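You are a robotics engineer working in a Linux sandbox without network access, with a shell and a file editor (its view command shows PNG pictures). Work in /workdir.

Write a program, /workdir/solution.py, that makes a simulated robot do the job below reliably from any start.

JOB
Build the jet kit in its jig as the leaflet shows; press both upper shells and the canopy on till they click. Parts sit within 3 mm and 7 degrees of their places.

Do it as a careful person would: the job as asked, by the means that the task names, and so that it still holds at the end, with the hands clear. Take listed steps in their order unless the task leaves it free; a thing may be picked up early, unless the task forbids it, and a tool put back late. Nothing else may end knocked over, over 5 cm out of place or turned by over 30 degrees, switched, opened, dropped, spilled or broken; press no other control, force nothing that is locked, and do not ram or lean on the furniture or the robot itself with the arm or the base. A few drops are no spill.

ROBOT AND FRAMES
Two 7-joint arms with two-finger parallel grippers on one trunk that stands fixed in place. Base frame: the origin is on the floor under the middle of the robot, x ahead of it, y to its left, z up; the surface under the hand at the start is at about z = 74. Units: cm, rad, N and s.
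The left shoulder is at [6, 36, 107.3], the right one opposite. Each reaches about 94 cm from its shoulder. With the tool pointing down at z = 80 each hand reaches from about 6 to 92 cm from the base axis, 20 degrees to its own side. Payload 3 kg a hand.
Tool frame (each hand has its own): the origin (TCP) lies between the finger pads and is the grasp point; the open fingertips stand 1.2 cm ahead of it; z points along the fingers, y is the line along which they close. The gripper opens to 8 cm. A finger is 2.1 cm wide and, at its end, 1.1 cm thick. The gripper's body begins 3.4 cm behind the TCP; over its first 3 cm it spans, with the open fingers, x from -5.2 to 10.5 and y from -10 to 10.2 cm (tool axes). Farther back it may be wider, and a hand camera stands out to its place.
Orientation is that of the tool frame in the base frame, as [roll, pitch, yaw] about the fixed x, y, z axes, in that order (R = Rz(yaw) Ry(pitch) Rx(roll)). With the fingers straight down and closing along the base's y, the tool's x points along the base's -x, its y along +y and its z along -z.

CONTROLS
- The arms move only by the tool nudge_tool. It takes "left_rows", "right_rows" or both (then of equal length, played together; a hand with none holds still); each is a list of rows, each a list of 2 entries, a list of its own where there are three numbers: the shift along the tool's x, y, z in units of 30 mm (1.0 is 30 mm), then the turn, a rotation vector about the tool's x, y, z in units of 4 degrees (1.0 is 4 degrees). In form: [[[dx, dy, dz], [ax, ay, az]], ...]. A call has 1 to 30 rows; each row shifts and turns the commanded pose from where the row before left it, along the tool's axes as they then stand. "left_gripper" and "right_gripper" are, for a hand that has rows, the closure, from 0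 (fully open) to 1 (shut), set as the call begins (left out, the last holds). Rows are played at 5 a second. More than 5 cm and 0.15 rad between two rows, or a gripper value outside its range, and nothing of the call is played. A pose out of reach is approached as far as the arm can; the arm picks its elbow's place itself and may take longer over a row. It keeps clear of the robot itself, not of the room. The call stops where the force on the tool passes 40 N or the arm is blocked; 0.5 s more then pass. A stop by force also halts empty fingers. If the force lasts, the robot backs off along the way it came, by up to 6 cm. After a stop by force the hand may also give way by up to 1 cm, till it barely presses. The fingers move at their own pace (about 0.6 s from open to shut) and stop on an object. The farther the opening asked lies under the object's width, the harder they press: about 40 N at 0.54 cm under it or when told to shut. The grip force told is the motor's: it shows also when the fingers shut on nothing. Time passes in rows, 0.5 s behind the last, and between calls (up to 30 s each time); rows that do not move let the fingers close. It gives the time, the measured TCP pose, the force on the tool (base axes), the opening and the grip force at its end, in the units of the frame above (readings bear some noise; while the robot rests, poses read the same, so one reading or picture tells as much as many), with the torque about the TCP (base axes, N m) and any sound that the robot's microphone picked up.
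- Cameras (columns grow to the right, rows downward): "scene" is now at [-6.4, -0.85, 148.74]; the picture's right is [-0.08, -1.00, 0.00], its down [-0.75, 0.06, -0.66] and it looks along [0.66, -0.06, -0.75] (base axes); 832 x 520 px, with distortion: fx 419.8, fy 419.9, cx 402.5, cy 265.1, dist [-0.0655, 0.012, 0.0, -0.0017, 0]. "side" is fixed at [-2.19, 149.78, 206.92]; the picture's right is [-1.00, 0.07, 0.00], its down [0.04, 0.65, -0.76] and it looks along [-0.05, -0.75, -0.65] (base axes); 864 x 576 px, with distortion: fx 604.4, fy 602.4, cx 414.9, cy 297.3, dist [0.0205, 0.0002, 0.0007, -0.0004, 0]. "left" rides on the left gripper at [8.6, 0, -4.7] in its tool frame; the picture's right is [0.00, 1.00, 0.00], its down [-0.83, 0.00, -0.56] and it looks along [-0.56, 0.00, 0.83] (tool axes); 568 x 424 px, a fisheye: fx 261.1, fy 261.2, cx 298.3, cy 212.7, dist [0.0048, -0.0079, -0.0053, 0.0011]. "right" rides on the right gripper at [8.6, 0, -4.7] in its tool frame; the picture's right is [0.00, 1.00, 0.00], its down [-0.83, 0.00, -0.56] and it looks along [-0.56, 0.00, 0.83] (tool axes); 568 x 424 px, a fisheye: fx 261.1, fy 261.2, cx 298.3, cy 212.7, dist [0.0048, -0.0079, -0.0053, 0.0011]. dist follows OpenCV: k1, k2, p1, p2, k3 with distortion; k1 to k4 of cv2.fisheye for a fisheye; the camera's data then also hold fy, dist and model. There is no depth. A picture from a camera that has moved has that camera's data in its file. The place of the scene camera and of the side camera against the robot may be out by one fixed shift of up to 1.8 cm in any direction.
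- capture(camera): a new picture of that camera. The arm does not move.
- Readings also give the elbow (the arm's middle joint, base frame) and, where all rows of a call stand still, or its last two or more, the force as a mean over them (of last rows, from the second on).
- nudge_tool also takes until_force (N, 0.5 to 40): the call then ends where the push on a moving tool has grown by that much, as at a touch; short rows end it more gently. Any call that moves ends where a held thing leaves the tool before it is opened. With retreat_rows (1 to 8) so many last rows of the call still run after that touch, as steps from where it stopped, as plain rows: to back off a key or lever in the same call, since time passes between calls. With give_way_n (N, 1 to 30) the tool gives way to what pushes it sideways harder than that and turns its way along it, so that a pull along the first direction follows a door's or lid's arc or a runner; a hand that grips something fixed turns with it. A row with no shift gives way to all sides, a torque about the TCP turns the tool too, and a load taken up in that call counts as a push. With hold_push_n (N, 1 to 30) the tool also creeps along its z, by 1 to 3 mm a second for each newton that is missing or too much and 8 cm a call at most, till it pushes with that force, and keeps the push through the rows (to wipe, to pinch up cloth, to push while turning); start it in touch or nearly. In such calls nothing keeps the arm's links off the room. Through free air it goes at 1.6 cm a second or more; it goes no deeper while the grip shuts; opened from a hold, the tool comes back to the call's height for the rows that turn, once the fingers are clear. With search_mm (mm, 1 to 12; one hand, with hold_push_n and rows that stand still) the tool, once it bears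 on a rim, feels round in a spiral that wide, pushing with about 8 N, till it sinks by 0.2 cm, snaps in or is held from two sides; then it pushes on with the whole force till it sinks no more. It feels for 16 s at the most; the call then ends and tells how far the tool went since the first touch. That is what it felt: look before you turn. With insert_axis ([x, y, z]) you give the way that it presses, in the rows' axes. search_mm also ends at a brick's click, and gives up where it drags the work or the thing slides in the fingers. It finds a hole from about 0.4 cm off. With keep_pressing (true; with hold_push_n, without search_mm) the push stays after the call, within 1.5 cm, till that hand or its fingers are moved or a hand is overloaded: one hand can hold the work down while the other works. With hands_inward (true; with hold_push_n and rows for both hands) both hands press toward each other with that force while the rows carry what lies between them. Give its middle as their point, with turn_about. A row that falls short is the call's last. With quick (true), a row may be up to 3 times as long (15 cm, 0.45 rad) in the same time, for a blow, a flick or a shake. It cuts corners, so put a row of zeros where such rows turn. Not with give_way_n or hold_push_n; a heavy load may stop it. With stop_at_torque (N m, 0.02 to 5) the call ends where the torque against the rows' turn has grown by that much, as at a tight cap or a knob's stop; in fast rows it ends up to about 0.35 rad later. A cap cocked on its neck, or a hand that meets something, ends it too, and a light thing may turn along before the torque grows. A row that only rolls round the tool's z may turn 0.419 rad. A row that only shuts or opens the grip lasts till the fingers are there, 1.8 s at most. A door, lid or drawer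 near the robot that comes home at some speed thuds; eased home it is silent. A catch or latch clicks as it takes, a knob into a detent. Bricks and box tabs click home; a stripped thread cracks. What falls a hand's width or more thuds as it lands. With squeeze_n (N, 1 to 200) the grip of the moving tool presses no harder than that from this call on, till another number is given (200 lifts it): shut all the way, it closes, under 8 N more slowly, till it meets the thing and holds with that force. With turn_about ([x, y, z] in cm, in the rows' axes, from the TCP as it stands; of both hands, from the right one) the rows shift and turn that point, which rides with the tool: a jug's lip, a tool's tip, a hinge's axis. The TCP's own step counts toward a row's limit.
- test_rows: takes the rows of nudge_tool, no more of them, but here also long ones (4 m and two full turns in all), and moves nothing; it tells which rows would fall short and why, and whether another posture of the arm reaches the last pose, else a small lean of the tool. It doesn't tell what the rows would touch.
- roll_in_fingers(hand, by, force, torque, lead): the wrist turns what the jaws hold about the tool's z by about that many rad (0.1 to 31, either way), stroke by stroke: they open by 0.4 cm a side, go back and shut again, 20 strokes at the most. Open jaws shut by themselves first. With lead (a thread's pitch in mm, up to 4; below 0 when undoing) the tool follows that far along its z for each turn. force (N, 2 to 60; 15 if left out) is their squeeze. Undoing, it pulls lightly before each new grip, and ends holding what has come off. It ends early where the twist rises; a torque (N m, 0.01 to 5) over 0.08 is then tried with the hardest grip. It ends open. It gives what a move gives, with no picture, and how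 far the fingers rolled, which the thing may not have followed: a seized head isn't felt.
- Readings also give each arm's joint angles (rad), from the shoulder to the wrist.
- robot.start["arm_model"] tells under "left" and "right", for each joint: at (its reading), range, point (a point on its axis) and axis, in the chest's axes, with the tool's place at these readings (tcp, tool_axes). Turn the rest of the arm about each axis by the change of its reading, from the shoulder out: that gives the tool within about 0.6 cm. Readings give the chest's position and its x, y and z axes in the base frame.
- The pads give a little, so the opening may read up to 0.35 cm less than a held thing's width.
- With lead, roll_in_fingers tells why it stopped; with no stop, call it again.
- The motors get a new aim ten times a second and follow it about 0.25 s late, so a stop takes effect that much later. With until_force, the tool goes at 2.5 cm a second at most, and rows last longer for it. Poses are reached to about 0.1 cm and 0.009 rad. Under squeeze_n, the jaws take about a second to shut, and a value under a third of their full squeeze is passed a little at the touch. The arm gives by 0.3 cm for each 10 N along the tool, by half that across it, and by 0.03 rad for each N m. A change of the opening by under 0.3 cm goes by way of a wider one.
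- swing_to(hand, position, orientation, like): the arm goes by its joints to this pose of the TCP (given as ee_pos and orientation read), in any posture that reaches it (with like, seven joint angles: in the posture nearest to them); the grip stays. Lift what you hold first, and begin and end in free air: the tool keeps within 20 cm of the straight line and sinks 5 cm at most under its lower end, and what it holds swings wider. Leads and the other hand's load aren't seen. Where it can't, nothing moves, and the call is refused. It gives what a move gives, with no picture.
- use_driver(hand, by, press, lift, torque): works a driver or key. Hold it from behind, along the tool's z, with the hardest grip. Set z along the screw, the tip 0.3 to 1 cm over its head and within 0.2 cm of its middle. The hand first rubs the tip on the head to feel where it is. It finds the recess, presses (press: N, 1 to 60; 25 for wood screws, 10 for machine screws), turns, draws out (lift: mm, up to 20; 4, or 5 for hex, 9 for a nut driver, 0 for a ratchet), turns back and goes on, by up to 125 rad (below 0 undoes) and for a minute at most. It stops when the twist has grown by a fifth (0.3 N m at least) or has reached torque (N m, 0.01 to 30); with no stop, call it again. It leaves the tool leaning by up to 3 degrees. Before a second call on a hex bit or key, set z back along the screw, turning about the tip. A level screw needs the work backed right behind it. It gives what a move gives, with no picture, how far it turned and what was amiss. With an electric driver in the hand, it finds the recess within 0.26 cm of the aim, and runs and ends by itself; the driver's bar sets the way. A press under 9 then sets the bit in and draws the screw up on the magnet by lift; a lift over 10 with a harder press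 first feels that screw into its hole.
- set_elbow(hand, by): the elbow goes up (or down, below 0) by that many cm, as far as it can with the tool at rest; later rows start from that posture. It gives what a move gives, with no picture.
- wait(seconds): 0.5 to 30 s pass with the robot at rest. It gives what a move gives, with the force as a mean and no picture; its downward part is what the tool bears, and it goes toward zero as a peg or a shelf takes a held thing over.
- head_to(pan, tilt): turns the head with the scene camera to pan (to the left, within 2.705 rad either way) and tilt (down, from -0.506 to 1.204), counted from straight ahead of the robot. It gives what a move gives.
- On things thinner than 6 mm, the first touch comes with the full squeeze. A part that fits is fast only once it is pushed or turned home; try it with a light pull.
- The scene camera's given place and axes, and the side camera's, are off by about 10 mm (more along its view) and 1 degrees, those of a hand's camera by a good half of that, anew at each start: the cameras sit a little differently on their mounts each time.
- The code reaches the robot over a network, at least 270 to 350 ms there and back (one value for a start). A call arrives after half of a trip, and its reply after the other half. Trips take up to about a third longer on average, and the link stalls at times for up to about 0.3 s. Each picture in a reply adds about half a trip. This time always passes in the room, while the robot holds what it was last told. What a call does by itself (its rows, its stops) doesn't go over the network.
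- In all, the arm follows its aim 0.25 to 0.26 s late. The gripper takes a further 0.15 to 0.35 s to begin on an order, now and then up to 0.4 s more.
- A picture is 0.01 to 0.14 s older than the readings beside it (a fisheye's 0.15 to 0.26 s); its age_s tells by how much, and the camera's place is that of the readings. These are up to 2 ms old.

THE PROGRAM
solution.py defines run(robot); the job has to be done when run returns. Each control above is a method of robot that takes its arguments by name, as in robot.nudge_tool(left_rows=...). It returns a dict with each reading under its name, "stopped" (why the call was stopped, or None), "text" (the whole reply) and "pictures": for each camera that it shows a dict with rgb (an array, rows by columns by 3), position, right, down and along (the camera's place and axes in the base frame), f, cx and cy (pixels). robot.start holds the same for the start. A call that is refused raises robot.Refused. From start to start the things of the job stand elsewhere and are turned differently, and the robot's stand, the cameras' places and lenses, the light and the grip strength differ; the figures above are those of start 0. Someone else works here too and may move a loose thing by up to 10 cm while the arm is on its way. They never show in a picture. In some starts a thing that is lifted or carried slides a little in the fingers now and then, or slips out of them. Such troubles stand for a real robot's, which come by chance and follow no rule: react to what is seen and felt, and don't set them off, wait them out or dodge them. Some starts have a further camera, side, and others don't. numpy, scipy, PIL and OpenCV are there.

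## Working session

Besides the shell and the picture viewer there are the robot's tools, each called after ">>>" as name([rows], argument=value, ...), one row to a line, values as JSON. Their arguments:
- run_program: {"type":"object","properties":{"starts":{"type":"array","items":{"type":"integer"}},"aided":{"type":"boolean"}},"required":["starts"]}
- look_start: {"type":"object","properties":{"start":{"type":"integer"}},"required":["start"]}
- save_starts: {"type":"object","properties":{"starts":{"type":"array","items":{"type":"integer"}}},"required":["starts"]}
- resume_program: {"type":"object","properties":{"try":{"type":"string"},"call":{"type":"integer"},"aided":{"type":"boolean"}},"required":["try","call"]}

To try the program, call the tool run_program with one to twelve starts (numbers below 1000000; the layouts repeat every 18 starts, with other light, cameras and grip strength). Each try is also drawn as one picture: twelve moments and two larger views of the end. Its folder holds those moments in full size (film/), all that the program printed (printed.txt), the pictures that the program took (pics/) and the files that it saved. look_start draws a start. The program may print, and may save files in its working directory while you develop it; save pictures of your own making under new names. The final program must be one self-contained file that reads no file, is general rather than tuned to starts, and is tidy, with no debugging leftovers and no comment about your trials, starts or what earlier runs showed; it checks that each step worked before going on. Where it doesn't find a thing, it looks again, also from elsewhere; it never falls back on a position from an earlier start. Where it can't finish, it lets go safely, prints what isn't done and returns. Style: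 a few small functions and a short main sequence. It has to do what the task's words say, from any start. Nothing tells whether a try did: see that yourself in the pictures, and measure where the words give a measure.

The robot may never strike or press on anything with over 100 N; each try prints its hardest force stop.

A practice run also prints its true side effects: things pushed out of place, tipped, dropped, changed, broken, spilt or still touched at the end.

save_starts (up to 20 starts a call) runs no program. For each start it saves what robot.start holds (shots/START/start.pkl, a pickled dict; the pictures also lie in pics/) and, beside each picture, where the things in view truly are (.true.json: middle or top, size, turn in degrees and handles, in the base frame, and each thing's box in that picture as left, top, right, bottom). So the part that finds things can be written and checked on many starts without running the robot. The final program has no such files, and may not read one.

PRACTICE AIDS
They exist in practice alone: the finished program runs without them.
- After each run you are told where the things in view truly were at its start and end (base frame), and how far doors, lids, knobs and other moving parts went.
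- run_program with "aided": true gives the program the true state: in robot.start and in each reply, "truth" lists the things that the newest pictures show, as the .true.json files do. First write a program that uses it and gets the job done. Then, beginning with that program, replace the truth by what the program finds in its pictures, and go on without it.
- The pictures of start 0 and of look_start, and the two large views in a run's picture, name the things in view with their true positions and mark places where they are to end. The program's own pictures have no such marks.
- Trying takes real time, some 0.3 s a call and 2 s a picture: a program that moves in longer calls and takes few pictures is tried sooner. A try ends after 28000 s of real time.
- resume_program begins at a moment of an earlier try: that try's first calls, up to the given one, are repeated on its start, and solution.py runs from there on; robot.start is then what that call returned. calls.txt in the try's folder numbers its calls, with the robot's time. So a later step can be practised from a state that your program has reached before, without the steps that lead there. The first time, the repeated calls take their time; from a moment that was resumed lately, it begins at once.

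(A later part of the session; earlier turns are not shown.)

```bash
cd /workdir && cat src/j_plan.py src/k_act.py
```

```text
# ---------------------------------------------------------------- choosing grips and places

@dataclass
class Plan:
    """An arm and a grip that take a part from a start to a goal, and the shift from there to where its last stroke begins."""
    arm: Arm
    grip: Grip
    start: np.ndarray
    goal: np.ndarray
    stroke: np.ndarray
    cost: float = 0

    def stations(self):
        taken, left = self.start @ self.grip.tool, self.goal @ self.grip.tool
        return [taken, left, shifted(left, self.stroke), shifted(taken, 5 * UP), shifted(left, self.stroke + 3 * UP)]


def families(kind, start, goal):
    """The grips, in lists of like ones, with which the tool points down both at a start and at a goal."""
    for same, pinch, lean in itertools.product(symmetries(kind), PINCHES[kind], range(0, 360, 6)):
        downward = -np.array([(start @ same)[2, :3], goal[2, :3]]) @ pinch.axes(lean)[:, 2]
        if downward.min() > .45:
            for family in grips(kind, pinch, lean):
                yield start @ same, family, 4 * (1 - downward).sum()


def tightness(bench, plan, clouds):
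    """A cost for the lack of room round the hand at both ends of a plan; infinite where it does not fit."""
    (taken, left, begun, *_), width, cost = plan.stations(), plan.grip.width, 0
    for tool, cloud, play, least in ((left, clouds[1], 0, .08), (taken, clouds[0], LEAST_PLAY, .12), (begun, clouds[1], 0, .1),
                                     (left, clouds[1], LEAST_PLAY, 0)):
        room = bench.room(tool, hand_boxes(width, width + play), cloud, .6)
        if room < least:
            return np.inf
        cost += .2 / (room + .05) - .2 / .65
    return cost


def best_plan(bench, thing, start, goal, stroke=UP):
    """The easiest way to take a thing from one pose to another in one grip, or None."""
    choices, plans = list(families(thing.kind, start, goal)), []
    for arm in bench.arms if choices else ():
        stations = [Plan(arm, family[0], begin, goal, stroke).stations() for begin, family, _ in choices]
        strains = arm.postures(np.reshape(stations, (-1, 4, 4)))[1].reshape(len(choices), -1).max(1)
        plans += [Plan(arm, grip, begin, goal, stroke, strain + leaning + grip.cost)
                  for strain, (begin, family, leaning) in zip(strains, choices) if strain < np.inf for grip in family]
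    cloud, best, least = bench.obstacles(thing), None, np.inf
    offsets = [cloud - moved(end, PINCHES[thing.kind][0].middle) for end in (start, goal)]
    clouds = [cloud[(norm(offset, axis=1) < 20) & (offset[:, 2] > -2.5 - norm(offset, axis=1) / 3)] for offset in offsets]
    for plan in sorted(plans, key=lambda plan: plan.cost):
        if plan.cost < least:
            plan.cost += tightness(bench, plan, clouds)
        if plan.cost < least and np.isfinite(plan.arm.postures(plan.stations())[1]).all():
            best, least = plan, plan.cost
    return best


def fitting_plan(bench, thing, start, step):
    goal = bench.place(step)
    return best_plan(bench, thing, start, goal, -goal[:3, :3] @ step.way * (step.depth + 1))


def open_places(bench, thing, start, rest):
    """Poses on the mat where a part can lie in a rest, clear of other things and of the jet to be; the handiest first."""
    taken = np.vstack([other.cloud for other in bench.known(thing)]
                      + [moved(bench.place(step), SHAPES[step.kind].cloud) for step in LEAFLET if "wing" not in step.kind])
    origin, size = MAT_CORNERS[0] - 12, (np.ptp(MAT_CORNERS, axis=0) + 24) / CELL
    free = within(MAT_CORNERS, origin + CELL * lattice(*map(np.arange, size)), 1 - thing.shape.radius / 2.2).astype(np.uint8)
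    free[tuple(np.clip((moved(inv(bench.mat), taken)[:, :2] - origin) / CELL, 0, size - 1).astype(int).T)] = 0
    room, now, found = cv2.distanceTransform(free, cv2.DIST_L2, 3) * CELL, inv(bench.mat) @ start, []
    spots = lattice(*(np.arange(low + 2, high - 1.9) for low, high in MAT_CORNERS.T), [0]).reshape(-1, 3)
    handy = moved(inv(bench.mat), (55, 0, 75))
    rest = shifted(rest, -moved(rest, thing.shape.centre) * (1, 1, 0))
    heading = Rotation.from_matrix(now[:3, :3] @ rest[:3, :3].T).as_quat()
    for yaw in range(-180, 180, 30):
        axes = turn(z=yaw + np.degrees(2 * np.arctan2(heading[2], heading[3])))
        outline = spread_out(moved(rest, thing.shape.edges), 80) @ axes.T
        least = room[tuple((((spots[:, None] + outline)[..., :2] - origin) / CELL).astype(int).T)].min(0)
        costs = (2 / np.clip(least, .1, 4) + abs(yaw) / 150 + norm(spots - handy, axis=1) / 20
                 + norm(spots - moved(now, thing.shape.centre), axis=1) / 25)
        for _ in range(4):
            best = np.where(least > .8, costs, np.inf).argmin()
            if least[best] > .8:
                found.append((costs[best], bench.mat @ pose(spots[best], axes) @ rest))
            least[norm(spots - spots[best], axis=1) < 8] = 0
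    return [where for _, where in sorted(found, key=lambda entry: entry[0])]


def interim_plan(bench, thing, start, step, moves=3):
    """The first of a few moves that leave a part on the mat so that it can be fitted from there, or None."""
    if not best_plan(bench, thing, start, start) or not fitting_plan(bench, thing, bench.place(step), step):
        return None
    upright, *others = rests(thing.kind)
    tries = [(upright, tilt) for tilt in ((0, 8, 16) if start[2, 2] < .7 else (0,)) if start[2, 2] > -.5]
    if start[2, 2] < .7 and moves > 1:
        tries += [(rest, 12) for rest in others if rest[2, 2] > start[2, 2] + .5]
        tries += [(max(others, key=lambda rest: rest[2, :3] @ start[2, :3]), 0)]
    for rest, tilt in tries:
        found = []
        for goal in open_places(bench, thing, start, rest)[:24]:
            plan = len(found) < (4 if rest is upright else 1) and best_plan(bench, thing, start, tipped_back(thing, start, goal, tilt))
            sequel = plan and (fitting_plan(bench, thing, goal, step) if rest is upright else
                               interim_plan(bench, thing, goal, step, moves - 1))
            if sequel:
                plan.cost += sequel.cost + norm(goal[:3, 3] - start[:3, 3]) / 20
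                found.append(plan)
        if found:
            return min(found, key=lambda plan: plan.cost)
    return None


def tipped_back(thing, start, goal, angle):
    """A resting pose tipped a little toward the way that the thing lies now, so that the hand has less far to turn."""
    axis = unit(np.cross(goal[:3, :3] @ start[2, :3], UP))
    tipped = pose(goal[:3, 3], Rotation.from_rotvec(np.radians(angle) * axis).as_matrix() @ goal[:3, :3])
    return shifted(tipped, UP * (moved(goal, thing.shape.corners)[:, 2].min() - moved(tipped, thing.shape.corners)[:, 2].min()))


# ---------------------------------------------------------------- handling parts

def widest_opening(bench, thing, tool, width, plays):
    """The widest of some openings for which the fingers have room."""
    cloud = bench.obstacles(thing)
    rooms = [bench.room(tool, hand_boxes(width, width + play), cloud, .35) for play in plays]
    return min(width + plays[int(np.argmax(np.array(rooms) > rooms[-1] - .03))], FULL_OPENING)


def grasp(bench, thing, plan):
    """Bring the open fingers round a thing and close them on it."""
    arm, width, tool = plan.arm, plan.grip.width, plan.start @ plan.grip.tool
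    opening = widest_opening(bench, thing, tool, width, (2, 1.5, 1.1, LEAST_PLAY))
    depth = FINGERTIP - moved(inv(tool), thing.cloud[norm(thing.cloud - tool[:3, 3], axis=1) < 4])[:, 2].min() + .5
    bench.travel(arm, tool @ pose((0, 0, -depth - 1.5)), opening=opening)
    arm.home_in(tool @ pose((0, 0, -depth)))
    if arm.feel(tool[:3, 2] * depth, 5, .3) and (tool - arm.tool)[:3, 3] @ tool[:3, 2] > .25:
        raise Trouble(f"the fingers met something on their way round the {thing.kind}")
    if not arm.stopped:
        arm.home_in(tool)
    arm.set_fingers(0, squeeze_n=SQUEEZE.get(thing.kind, 15))
    note("gap", thing.kind, round(arm.gap - width, 2), arm.force, difference(tool, arm.tool))
    if not max(width - (1 if thing.kind == "canopy" else .5), .12) < arm.gap < width + .3:
        arm.set_fingers(opening)
        raise Trouble(f"the fingers did not close on the {thing.kind}")


def pick(bench, thing, plan):
    """Take a part up."""
    arm = plan.arm
    grasp(bench, thing, plan)
    error = difference(plan.start @ plan.grip.tool, arm.tool) * (1, 0, 1, 0, 1, 0)
    arm.load, arm.held, arm.plan, arm.imprint = thing, inv(plan.grip.tool @ twist(error)), plan, None
    take_imprint(bench, arm)
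    if not arm.glide(shifted(arm.aim, 3 * UP), .7) or not still_holds(arm):
        raise Trouble(f"the {thing.kind} did not come up")


def still_holds(arm):
    return arm.gap > max(arm.plan.grip.width - 1.1, .4 * arm.plan.grip.width)


def release(bench, arm):
    """Open the fingers as far as there is room, and draw the hand clear."""
    thing, width = arm.load, arm.gap
    thing.where, arm.load = arm.tool @ arm.held, None
    arm.set_fingers(widest_opening(bench, thing, arm.tool, width + .1, (1.4, .9, .6, .35)))
    raised = shifted(arm.aim, 1.2 * UP)
    arm.follow(between(arm.aim, raised, 3) + between(raised, raised @ pose((0, 0, -3)), 3))


def put_down(bench, arm, goal):
    """Carry the held part to a pose, lower it till it touches, and let it go."""
    bench.travel(arm, shifted(goal, 1.2 * UP) @ inv(arm.held))
    if not arm.feel(-2 * UP, 2, .12):
        raise Trouble(f"the {arm.load.kind} found nothing to stand on")
    release(bench, arm)


def rub(arm, goal, way, size, heading):
    """Press lightly along a way and rub in a loop beside a goal, so that a part that stands on a rim slips in."""
    axis = arm.tool[:3, :3].T @ way
    first = Rotation.from_rotvec(heading * axis).apply(unit(np.cross(axis, (.6, .8, 0) if abs(axis[2]) > .5 else (0, 0, 1))))
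    turns, off = np.linspace(0, np.pi, 11)[1:, None], moved(inv(arm.tool), goal[:3, 3])
    path = off - axis * (off @ axis) + size * (np.sin(2 * turns) * first + np.sin(turns) * np.cross(axis, first))
    arm.follow([arm.aim @ pose(point) for point in path], rest=0, hold_push_n=4, insert_axis=axis.tolist())
    arm.aim = arm.tool


def ease_in(arm, step, place, size):
    """Feel the held part into its place; a shell or the canopy is pressed till it clicks. True if it clicked."""
    way, goal = place[:3, :3] @ step.way, place @ inv(arm.held)

    def short():
        return (goal - arm.tool)[:3, 3] @ way
    arm.home_in(shifted(goal, -way * (step.depth + .3)), arm.load.shape.radius)
    for count, heading in enumerate(np.radians((0, 180, 90, 270, 45, 225, 135, 315))):
        arm.feel(way * (short() + .5), 3)
        note("touch", step.kind, difference(place, arm.tool @ arm.held), arm.heard, arm.force)
        if step.clicks and "snap" not in arm.heard and short() < .33:
            arm.feel(way * .9, 12, .1)
            note("press", step.kind, difference(place, arm.tool @ arm.held), arm.heard, arm.force)
        if "snap" in arm.heard or (not step.clicks and short() < min(.17, .45 * step.depth)) or not still_holds(arm):
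            break
        rub(arm, goal, way, size + .025 * count, heading)
        note("rub", difference(place, arm.tool @ arm.held), arm.heard, arm.force)
        if "snap" in arm.heard:
            break
    return "snap" in arm.heard


def insert(bench, plan, step):
    """Carry the held part to its place, measure both once more, put it in and let go."""
    arm = plan.arm
    bench.travel(arm, shifted(plan.goal, plan.stroke + .5 * UP) @ inv(arm.held))
    for size in (.13, .18, .3):
        picture = arm.picture()
        track_held(arm, picture)
        before = bench.place(step)
        measure_fitted(bench, bench.host(step), [picture], .05 if size < .15 else .15)
        note("host", difference(before, bench.place(step)))
        clicked = ease_in(arm, step, bench.place(step), size)
        if not still_holds(arm):
            raise Trouble(f"the {step.kind} slipped out of the fingers")
        if not step.clicks:
            track_held(arm, arm.picture())
        if clicked or (not step.clicks and is_home(bench, step, arm.load.where)):
            return release(bench, arm)
        arm.glide(shifted(arm.aim, unit(plan.stroke) * norm(plan.stroke + (plan.goal - arm.tool @ arm.held)[:3, 3])), .4)
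    raise Trouble(f"the {step.kind} does not go in")


def put_back(bench, arm):
    """Lay the held part down where it came from or, if that was on the jet, in an open place."""
    thing, start = arm.load, arm.plan.start
    places = open_places(bench, thing, arm.plan.goal, rests(thing.kind)[0]) if bench.on_jet(start, thing.shape) else [start]
    boxes, cloud = hand_boxes(arm.gap, arm.gap + .4), bench.obstacles(thing)
    tools = [place @ inv(arm.held) for place in places]
    put_down(bench, arm, next((place for place, tool, strain in zip(places, tools, arm.postures(tools)[1])
                               if strain < np.inf and bench.room(tool, boxes, cloud, .3) > .05), start))


def recover(bench):
    """After a mishap: put back what a hand still holds, note where a lost part fell, and lift the hands clear."""
    for arm in bench.arms:
        arm.play([STILL] * 2)
        if arm.load and arm.imprint and still_holds(arm):
            try:
                put_back(bench, arm)
            except Trouble as trouble:
                print(f"Letting go here: {trouble}.")
                arm.feel(-12 * UP, 3, .3)
        if arm.load:
            thing, arm.load = arm.load, None
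            thing.where = arm.tool @ arm.held
            if not bench.on_jet(thing.where, thing.shape):
                thing.where = shifted(thing.where, UP * (bench.ground(thing.centre) - thing.cloud[:, 2].min()))
        if arm.tool[2, 3] < bench.mat[2, 3] + 12:
            arm.set_fingers(min(arm.gap + .8, FULL_OPENING))
            arm.glide(arm.aim @ pose((0, 0, -4)), 1)
```

```bash
cd /workdir && cat src/m_main.py dev/debug.py; cat mk.sh lg
```

```text
# ---------------------------------------------------------------- making room

def move(bench, thing, plan):
    pick(bench, thing, plan)
    put_down(bench, plan.arm, plan.goal)


def set_aside(bench, thing):
    """Move a loose part to an open place on the mat; False if no hand can."""
    locate(bench, thing)
    plan = interim_plan(bench, thing, thing.where, next(step for step in LEAFLET if step.kind == thing.kind))
    note("aside", thing.kind, plan)
    if plan:
        move(bench, thing, plan)
    return bool(plan)


def lying_under(bench, step):
    """The loose parts that lie under the place of a part that stands out from the hull."""
    outline = KDTree(moved(bench.place(step), SHAPES[step.kind].cloud)[:, :2])
    return [thing for thing in bench.loose() if thing.kind != step.kind and not bench.on_jet(thing.where, thing.shape)
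            and outline.query(thing.cloud[:, :2])[0].min() < .4 and thing.cloud[:, 2].max() > bench.mat[2, 3] + DECK - .5]


def jet_is_far(bench):
    """Whether the far wing would be beyond the reach of an upright hand."""
    step = next(step for step in LEAFLET if step.kind == "starboard wing")
    spot = moved(bench.place(step) @ pose(-np.array(step.way) * (step.depth + 1)), PINCHES[step.kind][0].middle)
    return min(norm((spot - arm.shoulder)[:2]) for arm in bench.arms) > 84.5


def easiest(tools_by_arm):
    """The arm and tool pose, among some, with the least strain."""
    strains = [arm.postures([tool])[1][0] for arm, tool in tools_by_arm]
    if min(strains) == np.inf:
        raise Trouble("the mat is out of reach")
    return tools_by_arm[int(np.argmin(strains))]


def drag_mat(bench, arm, distance):
    """Slide the mat along its y axis with a hand that has a hold on it, and measure where it has got to."""
    begun = arm.tool
    arm.feel(bench.mat[:3, 1] * distance, 30, .5)
    bench.shift_mat(shifted(bench.mat, (arm.tool - begun)[:3, 3] * (1, 1, 0)))
    note("dragged", difference(begun, arm.tool), arm.force)


def pull_mat(bench):
    """Draw the mat nearer by the hull's empty spar socket, once the parts in its way lie on it."""
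    if bench.pulled or any(thing.step for thing in bench.parts if thing.kind == "spar"):
        raise Trouble("no grip takes the part to its place")
    swept = np.array([MAT_CORNERS[0] - (.5, MAT_PULL), (MAT_CORNERS[1, 0] + .5, MAT_CORNERS[0, 1] + MAT_PULL)])
    for thing in bench.loose():
        if not bench.rides_on_mat(thing) and within(swept, moved(inv(bench.mat), thing.cloud)).any():
            if not set_aside(bench, thing):
                raise Trouble(f"the {thing.kind} lies in the mat's way")
    look_at_jet(bench, moved(bench.hull.where, SPAR_SOCKET), 13)
    arm, tool = easiest([(arm, bench.hull.where @ pose(SPAR_SOCKET, turn(z=yaw) @ FINGERS_DOWN))
                         for arm in bench.arms for yaw in (0, 180)])
    grasp(bench, bench.hull, Plan(arm, Grip(inv(bench.hull.where) @ tool, 3.23, 0), bench.hull.where, bench.hull.where, UP))
    drag_mat(bench, arm, -MAT_PULL)
    arm.set_fingers(arm.gap + 1.5)
    arm.glide(shifted(arm.aim, 3 * UP), 1)
    look_at_jet(bench, moved(bench.hull.where, SPAR_SOCKET), 22)
    bench.pulled = norm((bench.mat - bench.table)[:3, 3]) > .7 * MAT_PULL


def push_mat_back(bench):
    """Slide the mat back to where it lay, with two fingertips against its near edge."""
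    for _ in range(3):
        distance = -moved(inv(bench.table), bench.mat[:3, 3])[1]
        if distance < 1:
            return
        beside = (5, MAT_CORNERS[0, 1] - 2.2, FINGERTIP + .35 - MAT_THICKNESS)
        arm, tool = easiest([(arm, bench.mat @ pose(beside, turn(x=5) @ turn(z=yaw) @ FINGERS_DOWN))
                             for arm in bench.arms for yaw in (-90, 90)])
        bench.travel(arm, shifted(tool, 6 * UP), opening=FULL_OPENING)
        if not arm.feel(-6 * UP, 4, .5) and arm.feel(2 * bench.mat[:3, 1], 3):
            drag_mat(bench, arm, distance)
        arm.glide(shifted(arm.aim, -1.5 * bench.mat[:3, 1]), 1)
        arm.glide(shifted(arm.aim, 7 * UP), 2)
        look_at_jet(bench, moved(bench.hull.where, SPAR_SOCKET), 24)
    print("The mat is not quite back in its place.")


# ---------------------------------------------------------------- the job

def attempt(bench, thing, step):
    """One move toward fitting a part; True once it is seen to sit in its place."""
    if step.kind == "tailplane" and not bench.pulled and jet_is_far(bench):
        pull_mat(bench)
    for other in lying_under(bench, step):
        if not set_aside(bench, other):
            pull_mat(bench)
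            return False
    locate(bench, thing)
    if not step.clicks and is_home(bench, step, thing.where):
        return True
    plan = fitting_plan(bench, thing, thing.where, step)
    if plan:
        note("plan", plan)
        pick(bench, thing, plan)
        insert(bench, plan, step)
        return inspect(bench, thing, step)
    plan = interim_plan(bench, thing, thing.where, step)
    note("via", plan)
    if plan:
        move(bench, thing, plan)
    else:
        pull_mat(bench)
    return False


def fit(bench, step):
    """Fit the part of a step; of like parts, the one that lies nearest to its place."""
    if any(thing.step is step for thing in bench.parts):
        return
    spare = [thing for thing in bench.parts if thing.kind == step.kind and not thing.step]
    thing = min(spare, key=lambda thing: np.inf if thing.where is None else norm(thing.centre - bench.place(step)[:3, 3]))
    for _ in range(8):
        try:
            if attempt(bench, thing, step):
                thing.step = step
                return
        except Trouble as trouble:
            print(f"The {step.kind} needs another try: {trouble}.")
            recover(bench)
    raise Trouble(f"the {step.kind} could not be fitted")


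def audit(bench, steps):
    """Look over the jet and count the parts of some steps that no longer sit right as loose; True if all do."""
    pictures = [picture for x in (-6, 13) for picture in look_at_jet(bench, moved(bench.hull.where, (x, 0, 4)), 16)]
    shaken = [thing for thing in bench.parts
              if thing.step in steps and not thing.step.clicks and not seen_home(bench, thing, thing.step, pictures)]
    for thing in shaken:
        print(f"The {thing.kind} needs a closer look.")
        thing.step = None
    return not shaken


def build(bench, steps):
    for _ in range(2):
        for step in steps:
            fit(bench, step)
        if audit(bench, steps):
            return
    for step in steps:
        fit(bench, step)


def run(robot):
    bench = Bench(robot)
    try:
        survey(bench)
        build(bench, INSIDE)
        build(bench, OUTSIDE)
        print("The jet is built.")
    except Trouble as trouble:
        missing = [thing.kind for thing in bench.parts if not thing.step]
        print(f"Stopped: {trouble}. Not fitted: {', '.join(missing) or 'nothing'}.")
    push_mat_back(bench)
    for arm in bench.arms:
        bench.park(arm)


# ---- development only
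import pickle, time, os
np.set_printoptions(precision=2, suppress=True, linewidth=200)
DBG = dict(calls=0, pics=0, truth=None, bench=None, t=0)
def fmt(x):
    if isinstance(x, Match): return f"q{x.quality:.2f}"
    if isinstance(x, Plan):
        a, g = x.stations()[:2]; f = lambda T: f"{np.degrees(np.arccos(-T[2,2])):.0f}"
        return f"{x.arm.side} w{x.grip.width:.1f} tcp{x.grip.tool[:3,3]} lean{f(a)}/{f(g)} c{x.cost:.1f} from{moved(inv(DBG['bench'].mat),x.start[:3,3]).round(1)}"
    if isinstance(x, np.ndarray) and x.shape == (6,): return "[" + " ".join(f"{v:.2f}" for v in x[:3]) + "|" + " ".join(f"{v:.1f}" for v in np.degrees(x[3:])) + "]"
    if isinstance(x, np.ndarray) and x.shape == (3,): return "(" + " ".join(f"{v:.1f}" for v in x) + ")"
    if isinstance(x, float): return f"{x:.2f}"
    return str(x)
def note(*a): print(f"{DBG['calls']}", *map(fmt, a), flush=True)
class Spy:
    def __init__(s, r): s.r = r; s.start = r.start; s.Refused = r.Refused
    def __getattr__(s, n):
        f = getattr(s.r, n)
        def g(**k):
            r = f(**k); DBG['calls'] += 1
            if n == 'capture': DBG['pics'] += 1
            if r.get('truth'): DBG['truth'] = r['truth']
            t = r['text']
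            if 'heard' in t and 'snap' not in t: note('HEARD', [l for l in t.splitlines() if 'heard' in l])
            if r.get('stopped') and 'until_force' not in k: note('STOP', n, r['stopped'], t.split('time_s')[0][:300])
            return r
        return g
def freeze(b):
    arms = [{k: v for k, v in vars(a).items() if k not in ('robot', 'load', 'plan', 'imprint')} for a in b.arms]
    th = lambda t: (t.kind, t.where, LEAFLET.index(t.step) if t.step else None)
    return dict(arms=arms, mat=b.mat, table=b.table, things=[th(t) for t in [b.fixtures, b.hull, *b.parts]], calls=DBG['calls'], extra=dict(pulled=b.pulled))
def thaw(robot, d):
    b = _Bench.__new__(_Bench); b.robot = robot; b.arms = []
    for a in d['arms']:
        o = Arm.__new__(Arm); o.__dict__.update(a, robot=robot, load=None, plan=None, imprint=None); b.arms.append(o)
    b.mat, b.table = d['mat'], d['table']; vars(b).update(d.get('extra', dict(pulled=False)))
    b.fixtures, b.hull, *b.parts = [Thing(k, w, None if i is None else LEAFLET[i]) for k, w, i in d['things']]
    DBG['calls'] = d['calls']; return b
_fit, _survey, _run, _Bench, _sits, _picture = fit, survey, run, Bench, inspect, Arm.picture
TRUE = {'nose ballast': 'ballast', 'cockpit tub': 'tub', 'ejection seat': 'seat', 'air intake': 'intake', 'spar carrier': 'spar', 'jet engine': 'engine',
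        'exhaust nozzle': 'nozzle', 'tail fin': 'fin', 'starboard kit wing': 'starboard wing', 'port kit wing': 'port wing'}
def true_offset(thing, where=None):
    where = thing.where if where is None else where
    c = moved(where, (thing.shape.corners.min(0) + thing.shape.corners.max(0)) / 2)
    T = [t for t in DBG['truth'] or [] if TRUE.get(t['name'], t['name']) == thing.kind]
    if not T: return ''
    t = min(T, key=lambda t: norm(np.array(t['centre']) - c))
    dy = (t['yaw'] - np.degrees(np.arctan2(where[1, 0], where[0, 0])) + 180) % 360 - 180
    return f"TRUE{where[:3,:3].T @ (np.array(t['centre']) - c)} dyaw{dy:.0f} tilt{t['tilt']}/{np.degrees(np.arccos(min(1, where[2,2]))):.0f}"
def picture(arm):
    p = _picture(arm); b = DBG['bench']
    pickle.dump(dict(pic={k: v for k, v in vars(p).items() if k not in ('arm',)}, side=arm.side, state=freeze(b), held=arm.held, truth=DBG['truth'], load=arm.load and b.parts.index(arm.load)), open(f"p{DBG['calls']:04d}.pkl", 'wb'))
    if arm.load and DBG['truth']: note('  inhand', true_offset(arm.load, p.tool @ arm.held))
    return p
Arm.picture = picture
def inspect(b, thing, step):
    ok = _sits(b, thing, step); note('=>', 'OK' if ok else 'NOT', step.kind, true_offset(thing, b.place(step)), f"cpu{time.process_time():.0f} real{time.time()-DBG['t']:.0f}"); return ok
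_locate = locate
def locate(b, thing):
    _locate(b, thing); note('  located', true_offset(thing))
def fit(b, step):
    i = LEAFLET.index(step)
    if any(t.step is step for t in b.parts): return
    if i >= STOP_AT: raise Trouble('dev stop')
    pickle.dump(freeze(b), open(f's{i:02d}.pkl', 'wb')); note('---', i, step.kind); _fit(b, step)
def survey(b):
    if RESUME: return
    _survey(b); note('mat', b.mat[:3, 3].round(2).tolist(), difference(b.mat, b.hull.where), 'missing', [t.kind for t in b.parts if t.where is None])
def run(robot):
    global Bench
    DBG['t'] = time.time(); robot = Spy(robot)
    b = DBG['bench'] = thaw(robot, pickle.load(open(RESUME, 'rb'))) if RESUME else _Bench(robot)
    Bench = lambda r: b
    try: _run(robot)
    finally: note('end', f"pics{DBG['pics']} cpu{time.process_time():.0f} real{time.time()-DBG['t']:.0f}")
#!/bin/bash
# mk.sh [stop_at] [resume.pkl]
cd /workdir; cat src/[a-z]_*.py dev/debug.py > solution.py; echo "STOP_AT, RESUME = ${1:-99}, '${2:-}'" >> solution.py; python3 -c "import ast;ast.parse(open('solution.py').read())"
#!/bin/bash
# lg run from to
awk -v a=$2 -v b=$3 '$1 ~ /^[0-9]+$/ {n=$1} n>=a && n<=b' runs/$1*/printed.txt | grep -v -E "${4:-misfit|^[0-9]+ (close|found)|located $|inhand $}" | cut -c1-125
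```

```bash
cd /workdir && cat src/c_pic.py src/e_fit.py
```

```text
# ---------------------------------------------------------------- pictures

MAT_CORNERS = np.array([(-37.0, -17.0), (47.0, 17.0)])
MAT_THICKNESS = 1.0
TABLE_CORNERS = np.array([(-61.0, -20.8), (70.5, 40.0)])
GRID_CROSSING = np.array([1.0, .99])
GRID_PITCH = np.array([1.9905, 1.978])
GRID_HEIGHT = 0.045
FINGER = np.array([((-1.05, inner, back), (1.05, outer, front)) for front, back, inner, outer in
                   ((1.25, .3, 0, 1.12), (.3, -.6, 0, 1.4), (-.6, -1.4, .05, 1.9), (-1.4, -3.4, .7, 2.7))])
TONE_LOW, TONE_STEP, TONE_COUNT = np.array([2.5, -.8, -1.2]), np.array([.1, .015, .015]), (36, 120, 110)


def given_camera(shot):
    axes = np.column_stack([shot["right"], shot["down"], shot["along"]])
    return pose(shot["position"], Rotation.from_matrix(axes).as_matrix())


class Picture:
    """A picture and the camera that took it; a hand camera sits where its arm's calibration says."""

    tone_rows = None

    def __init__(self, shot, arm=None):
        self.rgb, self.arm, self.given = shot["rgb"], arm, given_camera(shot)
        self.focal, self.centre = np.array([shot["f"], shot.get("fy", shot["f"])]), np.array([shot["cx"], shot["cy"]])
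        self.dist, self.fisheye = np.array(shot.get("dist", [0] * 5), float), shot.get("model") == "fisheye"
        if arm:
            self.tool, self.gap = self.given @ inv(arm.given_mount), arm.gap

    @property
    def camera(self):
        return self.tool @ self.arm.mount if self.arm else self.given

    @property
    def eye(self):
        return self.camera[:3, 3]

    def project(self, points):
        local, k = moved(inv(self.camera), points), self.dist
        across = np.hypot(local[..., 0], local[..., 1]) + 1e-9
        angle = np.arctan2(across, local[..., 2])
        if self.fisheye:
            radius = angle * np.polyval([k[3], k[2], k[1], k[0], 1], angle ** 2)
        else:
            radius = np.tan(np.minimum(angle, 1.0))
            radius = radius * np.polyval([k[4], k[1], k[0], 1], radius ** 2)
        return (self.centre + self.focal * local[..., :2] * (radius / across)[..., None]).astype(np.float32)

    def sample(self, image, pixels):
        flat = pixels.reshape(len(pixels), -1, 2).astype(np.float32)
        return cv2.remap(image, flat, None, cv2.INTER_LINEAR).reshape(pixels.shape[:-1] + image.shape[2:])

    def plan_view(self, frame, xs, ys, z=0.0):
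        """The picture as it lies on a level of a frame, indexed by x and y, and where it shows that level."""
        points = moved(frame, lattice(xs, ys, [z])[:, :, 0])
        pixels = self.project(points)
        return self.sample(self.rgb, pixels).astype(np.float32), self.shows(pixels)

    def shows(self, pixels):
        return self.sample(self.open_view, pixels) == 255

    @cached_property
    def open_view(self):
        """The pixels that show the room rather than the gripper or the rim of the lens."""
        mask = np.full(self.rgb.shape[:2], 255, np.uint8)
        if self.arm:
            mask[norm(lattice(*map(np.arange, mask.shape)) - self.centre[::-1], axis=-1) > self.focal[0]] = 0
            palm = self.project(moved(self.tool, [(2.2, y, -3.3) for y in np.linspace(-10, 10, 11)]))
            cv2.fillPoly(mask, [np.int32([(0, palm[0, 1]), *palm, (999, palm[-1, 1]), (999, 999), (0, 999)])], 0)
            for pixels in self.project(moved(self.tool, box_corners(finger_boxes(self.gap, self.gap)) * (.8, 1, 1))):
                cv2.fillConvexPoly(mask, cv2.convexHull(pixels.round().astype(np.int32)), 0)
        return cv2.erode(mask, np.ones((5, 5), np.uint8), borderValue=0)

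    @cached_property
    def plain(self):
        """The picture with the mat's thin grid lines taken out."""
        opened = cv2.morphologyEx(self.rgb, cv2.MORPH_OPEN, cv2.getStructuringElement(cv2.MORPH_ELLIPSE, (5, 5)))
        on_mat = cv2.erode(is_mat(opened).astype(np.uint8), np.ones((3, 3), np.uint8))
        return np.where(on_mat[..., None] > 0, opened, self.rgb)

    def tones(self, mat):
        """Each pixel's row in the table of tones, under the standard light."""
        if self.tone_rows is None:
            red, green, blue = np.moveaxis(np.log(cv2.blur(self.plain, (2, 2)) + np.float32(2)) + lighting(self, mat), -1, 0)
            steps = (np.dstack([(red + green + blue) / 3, red - green, blue - green]) - TONE_LOW) / TONE_STEP
            self.tone_rows = np.ravel_multi_index(steps.round().astype(int).T, TONE_COUNT, mode="clip").T.astype(np.int32)
        return self.tone_rows


@cache
def odds_table():
    """For each tone and paint, from 0 to 255: how much better that paint explains it than bare ground or chance."""
    seen = np.float32(TONE_LOW + TONE_STEP * lattice(*map(np.arange, TONE_COUNT)).reshape(-1, 3))
    density = np.column_stack([(1 + (((seen - tone[:3]) / tone[3:]) ** 2).sum(1) / 5) ** -4 / tone[3:].prod()
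                               for tone in np.float32(list(TONES.values()))])
    rivals = np.column_stack([density[:, 2:].max(1)] * 2 + [density[:, :2].max(1)] * (len(PAINTS) - 2))
    return np.uint8(255 * density / (density + rivals / 3 + 8))


def within(corners, points, margin=0.0):
    return ((points[..., :2] > corners[0] + margin) & (points[..., :2] < corners[1] - margin)).all(-1)


def lighting(picture, mat):
    """What to add to a picture's log colours so that mat and table look as they do under a standard light."""
    eye, span = moved(inv(mat), picture.eye), np.arange(-25, 25, .7)
    spots = lattice(eye[0] + span, eye[1] + span)
    view, shown = picture.plan_view(mat, eye[0] + span, eye[1] + span, -.3)
    on_mat = shown & within(MAT_CORNERS, spots, 1) & is_mat(view)
    on_table = shown & within(TABLE_CORNERS, spots, 1) & ~within(MAT_CORNERS, spots, -1) & (spots[..., 1] < 19)
    ratios = np.vstack([(57, 88, 78) / (view[on_mat] + 2), (170, 160, 144) / (view[on_table] + 2)])
    return np.median(np.log(ratios), axis=0) if len(ratios) > 20 else np.zeros(3)


def box_corners(boxes):
    """The corners of boxes that are given by their lowest and highest ones."""
    return boxes[:, list(itertools.product((0, 1), repeat=3)), (0, 1, 2)]


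def finger_boxes(closed, opened):
    """All that the fingers sweep between two openings, as boxes in the tool's frame."""
    one = FINGER + np.array([(0, closed / 2, 0), (0, opened / 2, 0)])
    return np.concatenate([one, np.sort(one * (1, -1, 1), axis=1)])


def is_mat(rgb):
    red, green, blue = np.moveaxis(rgb.astype(np.float32), -1, 0)
    return (green > 1.2 * red + 3) & (green > .9 * blue) & (blue > 1.05 * red)


def mat_outline(pictures, guess, cell):
    """The frame of the mat, from the green in a plan view about a guessed frame."""
    xs, ys = np.arange(-75, 85, cell), np.arange(-55, 55, cell)
    green, seen = np.zeros((2, len(xs), len(ys)), np.float32)
    for picture in pictures:
        view, shown = picture.plan_view(guess, xs, ys)
        green += is_mat(cv2.blur(view, (3, 3))) & shown
        seen += shown
    mask = cv2.morphologyEx((green > .5 * seen).astype(np.uint8), cv2.MORPH_OPEN, np.ones((3, 3)))
    mask = cv2.morphologyEx(mask, cv2.MORPH_CLOSE, np.ones((int(3 / cell) | 1,) * 2))
    outlines = cv2.findContours(mask, cv2.RETR_EXTERNAL, cv2.CHAIN_APPROX_NONE)[0]
    if not outlines:
        return None
    corners = cv2.boxPoints(cv2.minAreaRect(max(outlines, key=cv2.contourArea)))[:, ::-1] * cell + (xs[0], ys[0])
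    short, long = sorted(np.diff(corners[:3], axis=0), key=norm)
    if np.abs(np.array([norm(long), norm(short)]) / np.ptp(MAT_CORNERS, axis=0) - 1).max() > .15:
        return None
    middle = pose((*corners.mean(0), 0), turn(z=np.degrees(np.arctan(long[1] / long[0]))))
    return guess @ middle @ pose((*-MAT_CORNERS.mean(0), 0))


def grid_marks(picture, mat, per_cm=16):
    """Rays (in the camera's axes) to points on the mat's grid lines, and the mat axis that each line crosses."""
    eye = moved(inv(mat), picture.eye)
    span = np.arange(-.8, .8, 1 / per_cm / eye[2]) * eye[2]
    view, shown = picture.plan_view(mat, eye[0] + span, eye[1] + span, GRID_HEIGHT)
    green, level = (is_mat(cv2.blur(view, (9, 9))) & shown).astype(np.uint8), np.log(view.mean(2) + 10)
    points, crossed = [], []
    for axis, (plain, image) in enumerate([(green.T, level.T), (green, level)]):
        plain = cv2.erode(plain, np.ones((21, 9), np.uint8), borderValue=0)[::per_cm] > 0
        image = cv2.blur(image, (1, 17))[::per_cm]
        ridge = cv2.GaussianBlur(image, (9, 1), 1) - cv2.GaussianBlur(image, (21, 1), 3)
        row, column = np.nonzero(plain & (ridge > .012) & (ridge == cv2.dilate(ridge, np.ones((1, 25)))))
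        before, at, after = (ridge[row, column + k] for k in (-1, 0, 1))
        across, along = span[column] + (before - after) / (before - 2 * at + after) / 2 / per_cm, span[row * per_cm]
        points.append(np.c_[(along, across) if axis else (across, along)] + eye[:2])
        crossed += [axis] * len(row)
    points = np.c_[np.vstack(points), np.full(len(crossed), GRID_HEIGHT)]
    return unit(moved(inv(picture.camera) @ mat, points)), np.array(crossed, int)


def grid_equations(pictures, marks, mat):
    """For all marks: where they fall across their lines, and how that varies with the mount and the mat."""
    rows = []
    for picture, (rays, axis) in zip(pictures, marks):
        camera, each = inv(mat) @ picture.camera, np.arange(len(axis))
        rays = rays @ camera[:3, :3].T
        reach = rays * ((GRID_HEIGHT - camera[2, 3]) / rays[:, 2])[:, None]
        hits, across = camera[:3, 3] + reach, np.eye(3)[axis]
        slope = across - np.outer(rays[each, axis] / rays[:, 2], UP)
        pixel = norm(reach, axis=1) * norm(slope, axis=1) / picture.focal[0]
        rows.append(np.c_[axis, hits[each, axis], pixel, slope @ camera[:3, :3], np.cross(reach, slope) @ camera[:3, :3],
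                          -across[:, :2], -np.cross(hits, across)[:, 2]])
    rows = np.vstack(rows)
    return rows[:, 0].astype(int), rows[:, 1], rows[:, 2], rows[:, 3:]


def grid_step(axis, place, pixel, slope, spread):
    """The change that brings the marks onto their nearest lines, and how many pixels they now miss them by."""
    miss = ((place / GRID_PITCH[axis] + .5) % 1 - .5) * GRID_PITCH[axis] / pixel
    weight = (1 + (miss / spread) ** 2) ** -.5
    return -np.linalg.lstsq(slope * (weight / pixel)[:, None], miss * weight, rcond=None)[0], np.median(np.abs(miss))


def calibrate(arm, pictures, mat):
    """Correct a hand camera's mount till the grid lines in all its pictures agree; gives the grid's frame."""
    marks = [grid_marks(picture, mat) for picture in pictures]
    axis, place, _, slope = (column[::5] for column in grid_equations(pictures, marks, mat))
    if len(axis) < 100:
        raise Trouble("the mat's grid cannot be seen")
    shifts = lattice(np.arange(-2, 2.1, .25), np.arange(-2, 2.1, .25), np.arange(-3, 3.1, .3)).reshape(-1, 3)
    phases = np.array([[np.exp(2j * np.pi / GRID_PITCH[k] * (place + slope[:, :3] @ shift)[axis == k]).mean()
                        for k in (0, 1)] for shift in shifts])
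    best = np.abs(phases).sum(1).argmax()
    arm.mount = arm.mount @ pose(shifts[best])
    grid = mat @ pose((*np.angle(phases[best]) / 2 / np.pi * GRID_PITCH, 0))
    for count, spread in enumerate([5, 4, 3, 2, 1.5, 1, .7, .5, .5, .5, .5]):
        if count == 7:
            marks = [grid_marks(picture, grid) for picture in pictures]
        step, miss = grid_step(*grid_equations(pictures, marks, grid), spread)
        arm.mount, grid = arm.mount @ twist(step[:6]), grid @ twist([*step[6:8], 0, 0, 0, step[8]])
    if miss > .6:
        raise Trouble(f"the {arm.side} camera does not agree with the mat's grid")
    return grid


# ---------------------------------------------------------------- matching shapes to pictures

NOTHING = np.zeros((0, 3, 3))


def edges_beside(picture, points, along, reach):
    """Across each edge point: pixels per cm of shift, and the offsets and strengths of the picture's edges."""
    pixels = picture.project(points[:, None] + np.vstack([np.zeros(3), .05 * np.eye(3)]))
    slope = (pixels[:, 1:] - pixels[:, :1]) / .05
    tangent = unit(np.einsum("ni,nij->nj", along, slope))
    normal, steps = tangent[:, ::-1] * (-1, 1), np.arange(-reach - 1, reach + 1.1, .5)
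    line = pixels[:, :1] + normal[:, None] * steps[:, None]
    profile = sum(picture.sample(picture.plain, line + k * tangent[:, None]).astype(np.float32) for k in (-1, 0, 1)) / 3
    change = norm(profile[:, 2:] - profile[:, :-2], axis=2) / (profile.mean((1, 2))[:, None] + 25)
    before, at, after = change[:, :-2], change[:, 1:-1], change[:, 2:]
    peak = (at >= before) & (at > after)
    offsets = steps[2:-2] + peak * .25 * (before - after) / np.minimum(before - 2 * at + after, -1e-9)
    return dot(slope, normal[:, None]), offsets, peak * at ** 2 / (at ** 2 + .12 ** 2)


def refine(shape, guess, pictures, spread, axes=np.eye(3), reaches=(7, 4, 2), others=NOTHING):
    """Move a shape till its edges lie on those in the pictures; gives the pose and the share of edges found.

    spread says how far the guess may be out along (cm) and about (degrees) the given axes.
    """
    where, total, support = guess, np.zeros(6), 0
    stiffness = np.diag(4 / np.r_[spread[:3], np.radians(spread[3:])] ** 2)
    for reach in reaches:
        pivot, parts = pose(moved(where, shape.centre), axes), []
        for picture in pictures:
            points, along, weight = shape.visible_edges(where, picture, others)
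            if len(points):
                points = moved(where, points)
                slope, offsets, strength = edges_beside(picture, points, along @ where[:3, :3].T, reach)
                parts.append((np.c_[slope @ axes, np.cross(points - pivot[:3, 3], slope) @ axes], offsets, strength, weight))
        if not parts:
            return guess, 0
        slope, offsets, strength, weight = map(np.concatenate, zip(*parts))
        step = np.zeros(6)
        for blur in np.geomspace(.45 * reach, .7, 8):
            pull = strength * np.exp(-.5 * ((offsets - (slope @ step)[:, None]) / blur) ** 2)
            found = pull.sum(1)
            weighted = slope.T * weight / (found + .15)
            step = np.linalg.solve(weighted * found @ slope + stiffness, weighted @ dot(pull, offsets) - stiffness @ total)
        where, total = pivot @ twist(step) @ inv(pivot) @ where, total + step
        support = np.average(np.minimum(found, 1), weights=weight)
    return where, support


class Imprint:
    """The edges of a held part just as one picture shows them; it serves as the part's shape in later pictures."""

    def __init__(self, shape, where, picture):
        points, along, _ = shape.visible_edges(where, picture, NOTHING)
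        slope, offsets, strength = edges_beside(picture, moved(where, points), along @ where[:3, :3].T, 2)
        best = np.arange(len(points)), (strength * np.exp(-offsets ** 2 / 12)).argmax(1)
        shifts, plain = slope * (offsets[best] / dot(slope, slope))[:, None] @ where[:3, :3], strength[best] > .25
        self.centre, self.edges, self.along = shape.centre, (points + shifts)[plain], along[plain]

    def visible_edges(self, *_):
        return self.edges, self.along, np.ones(len(self.edges))
```

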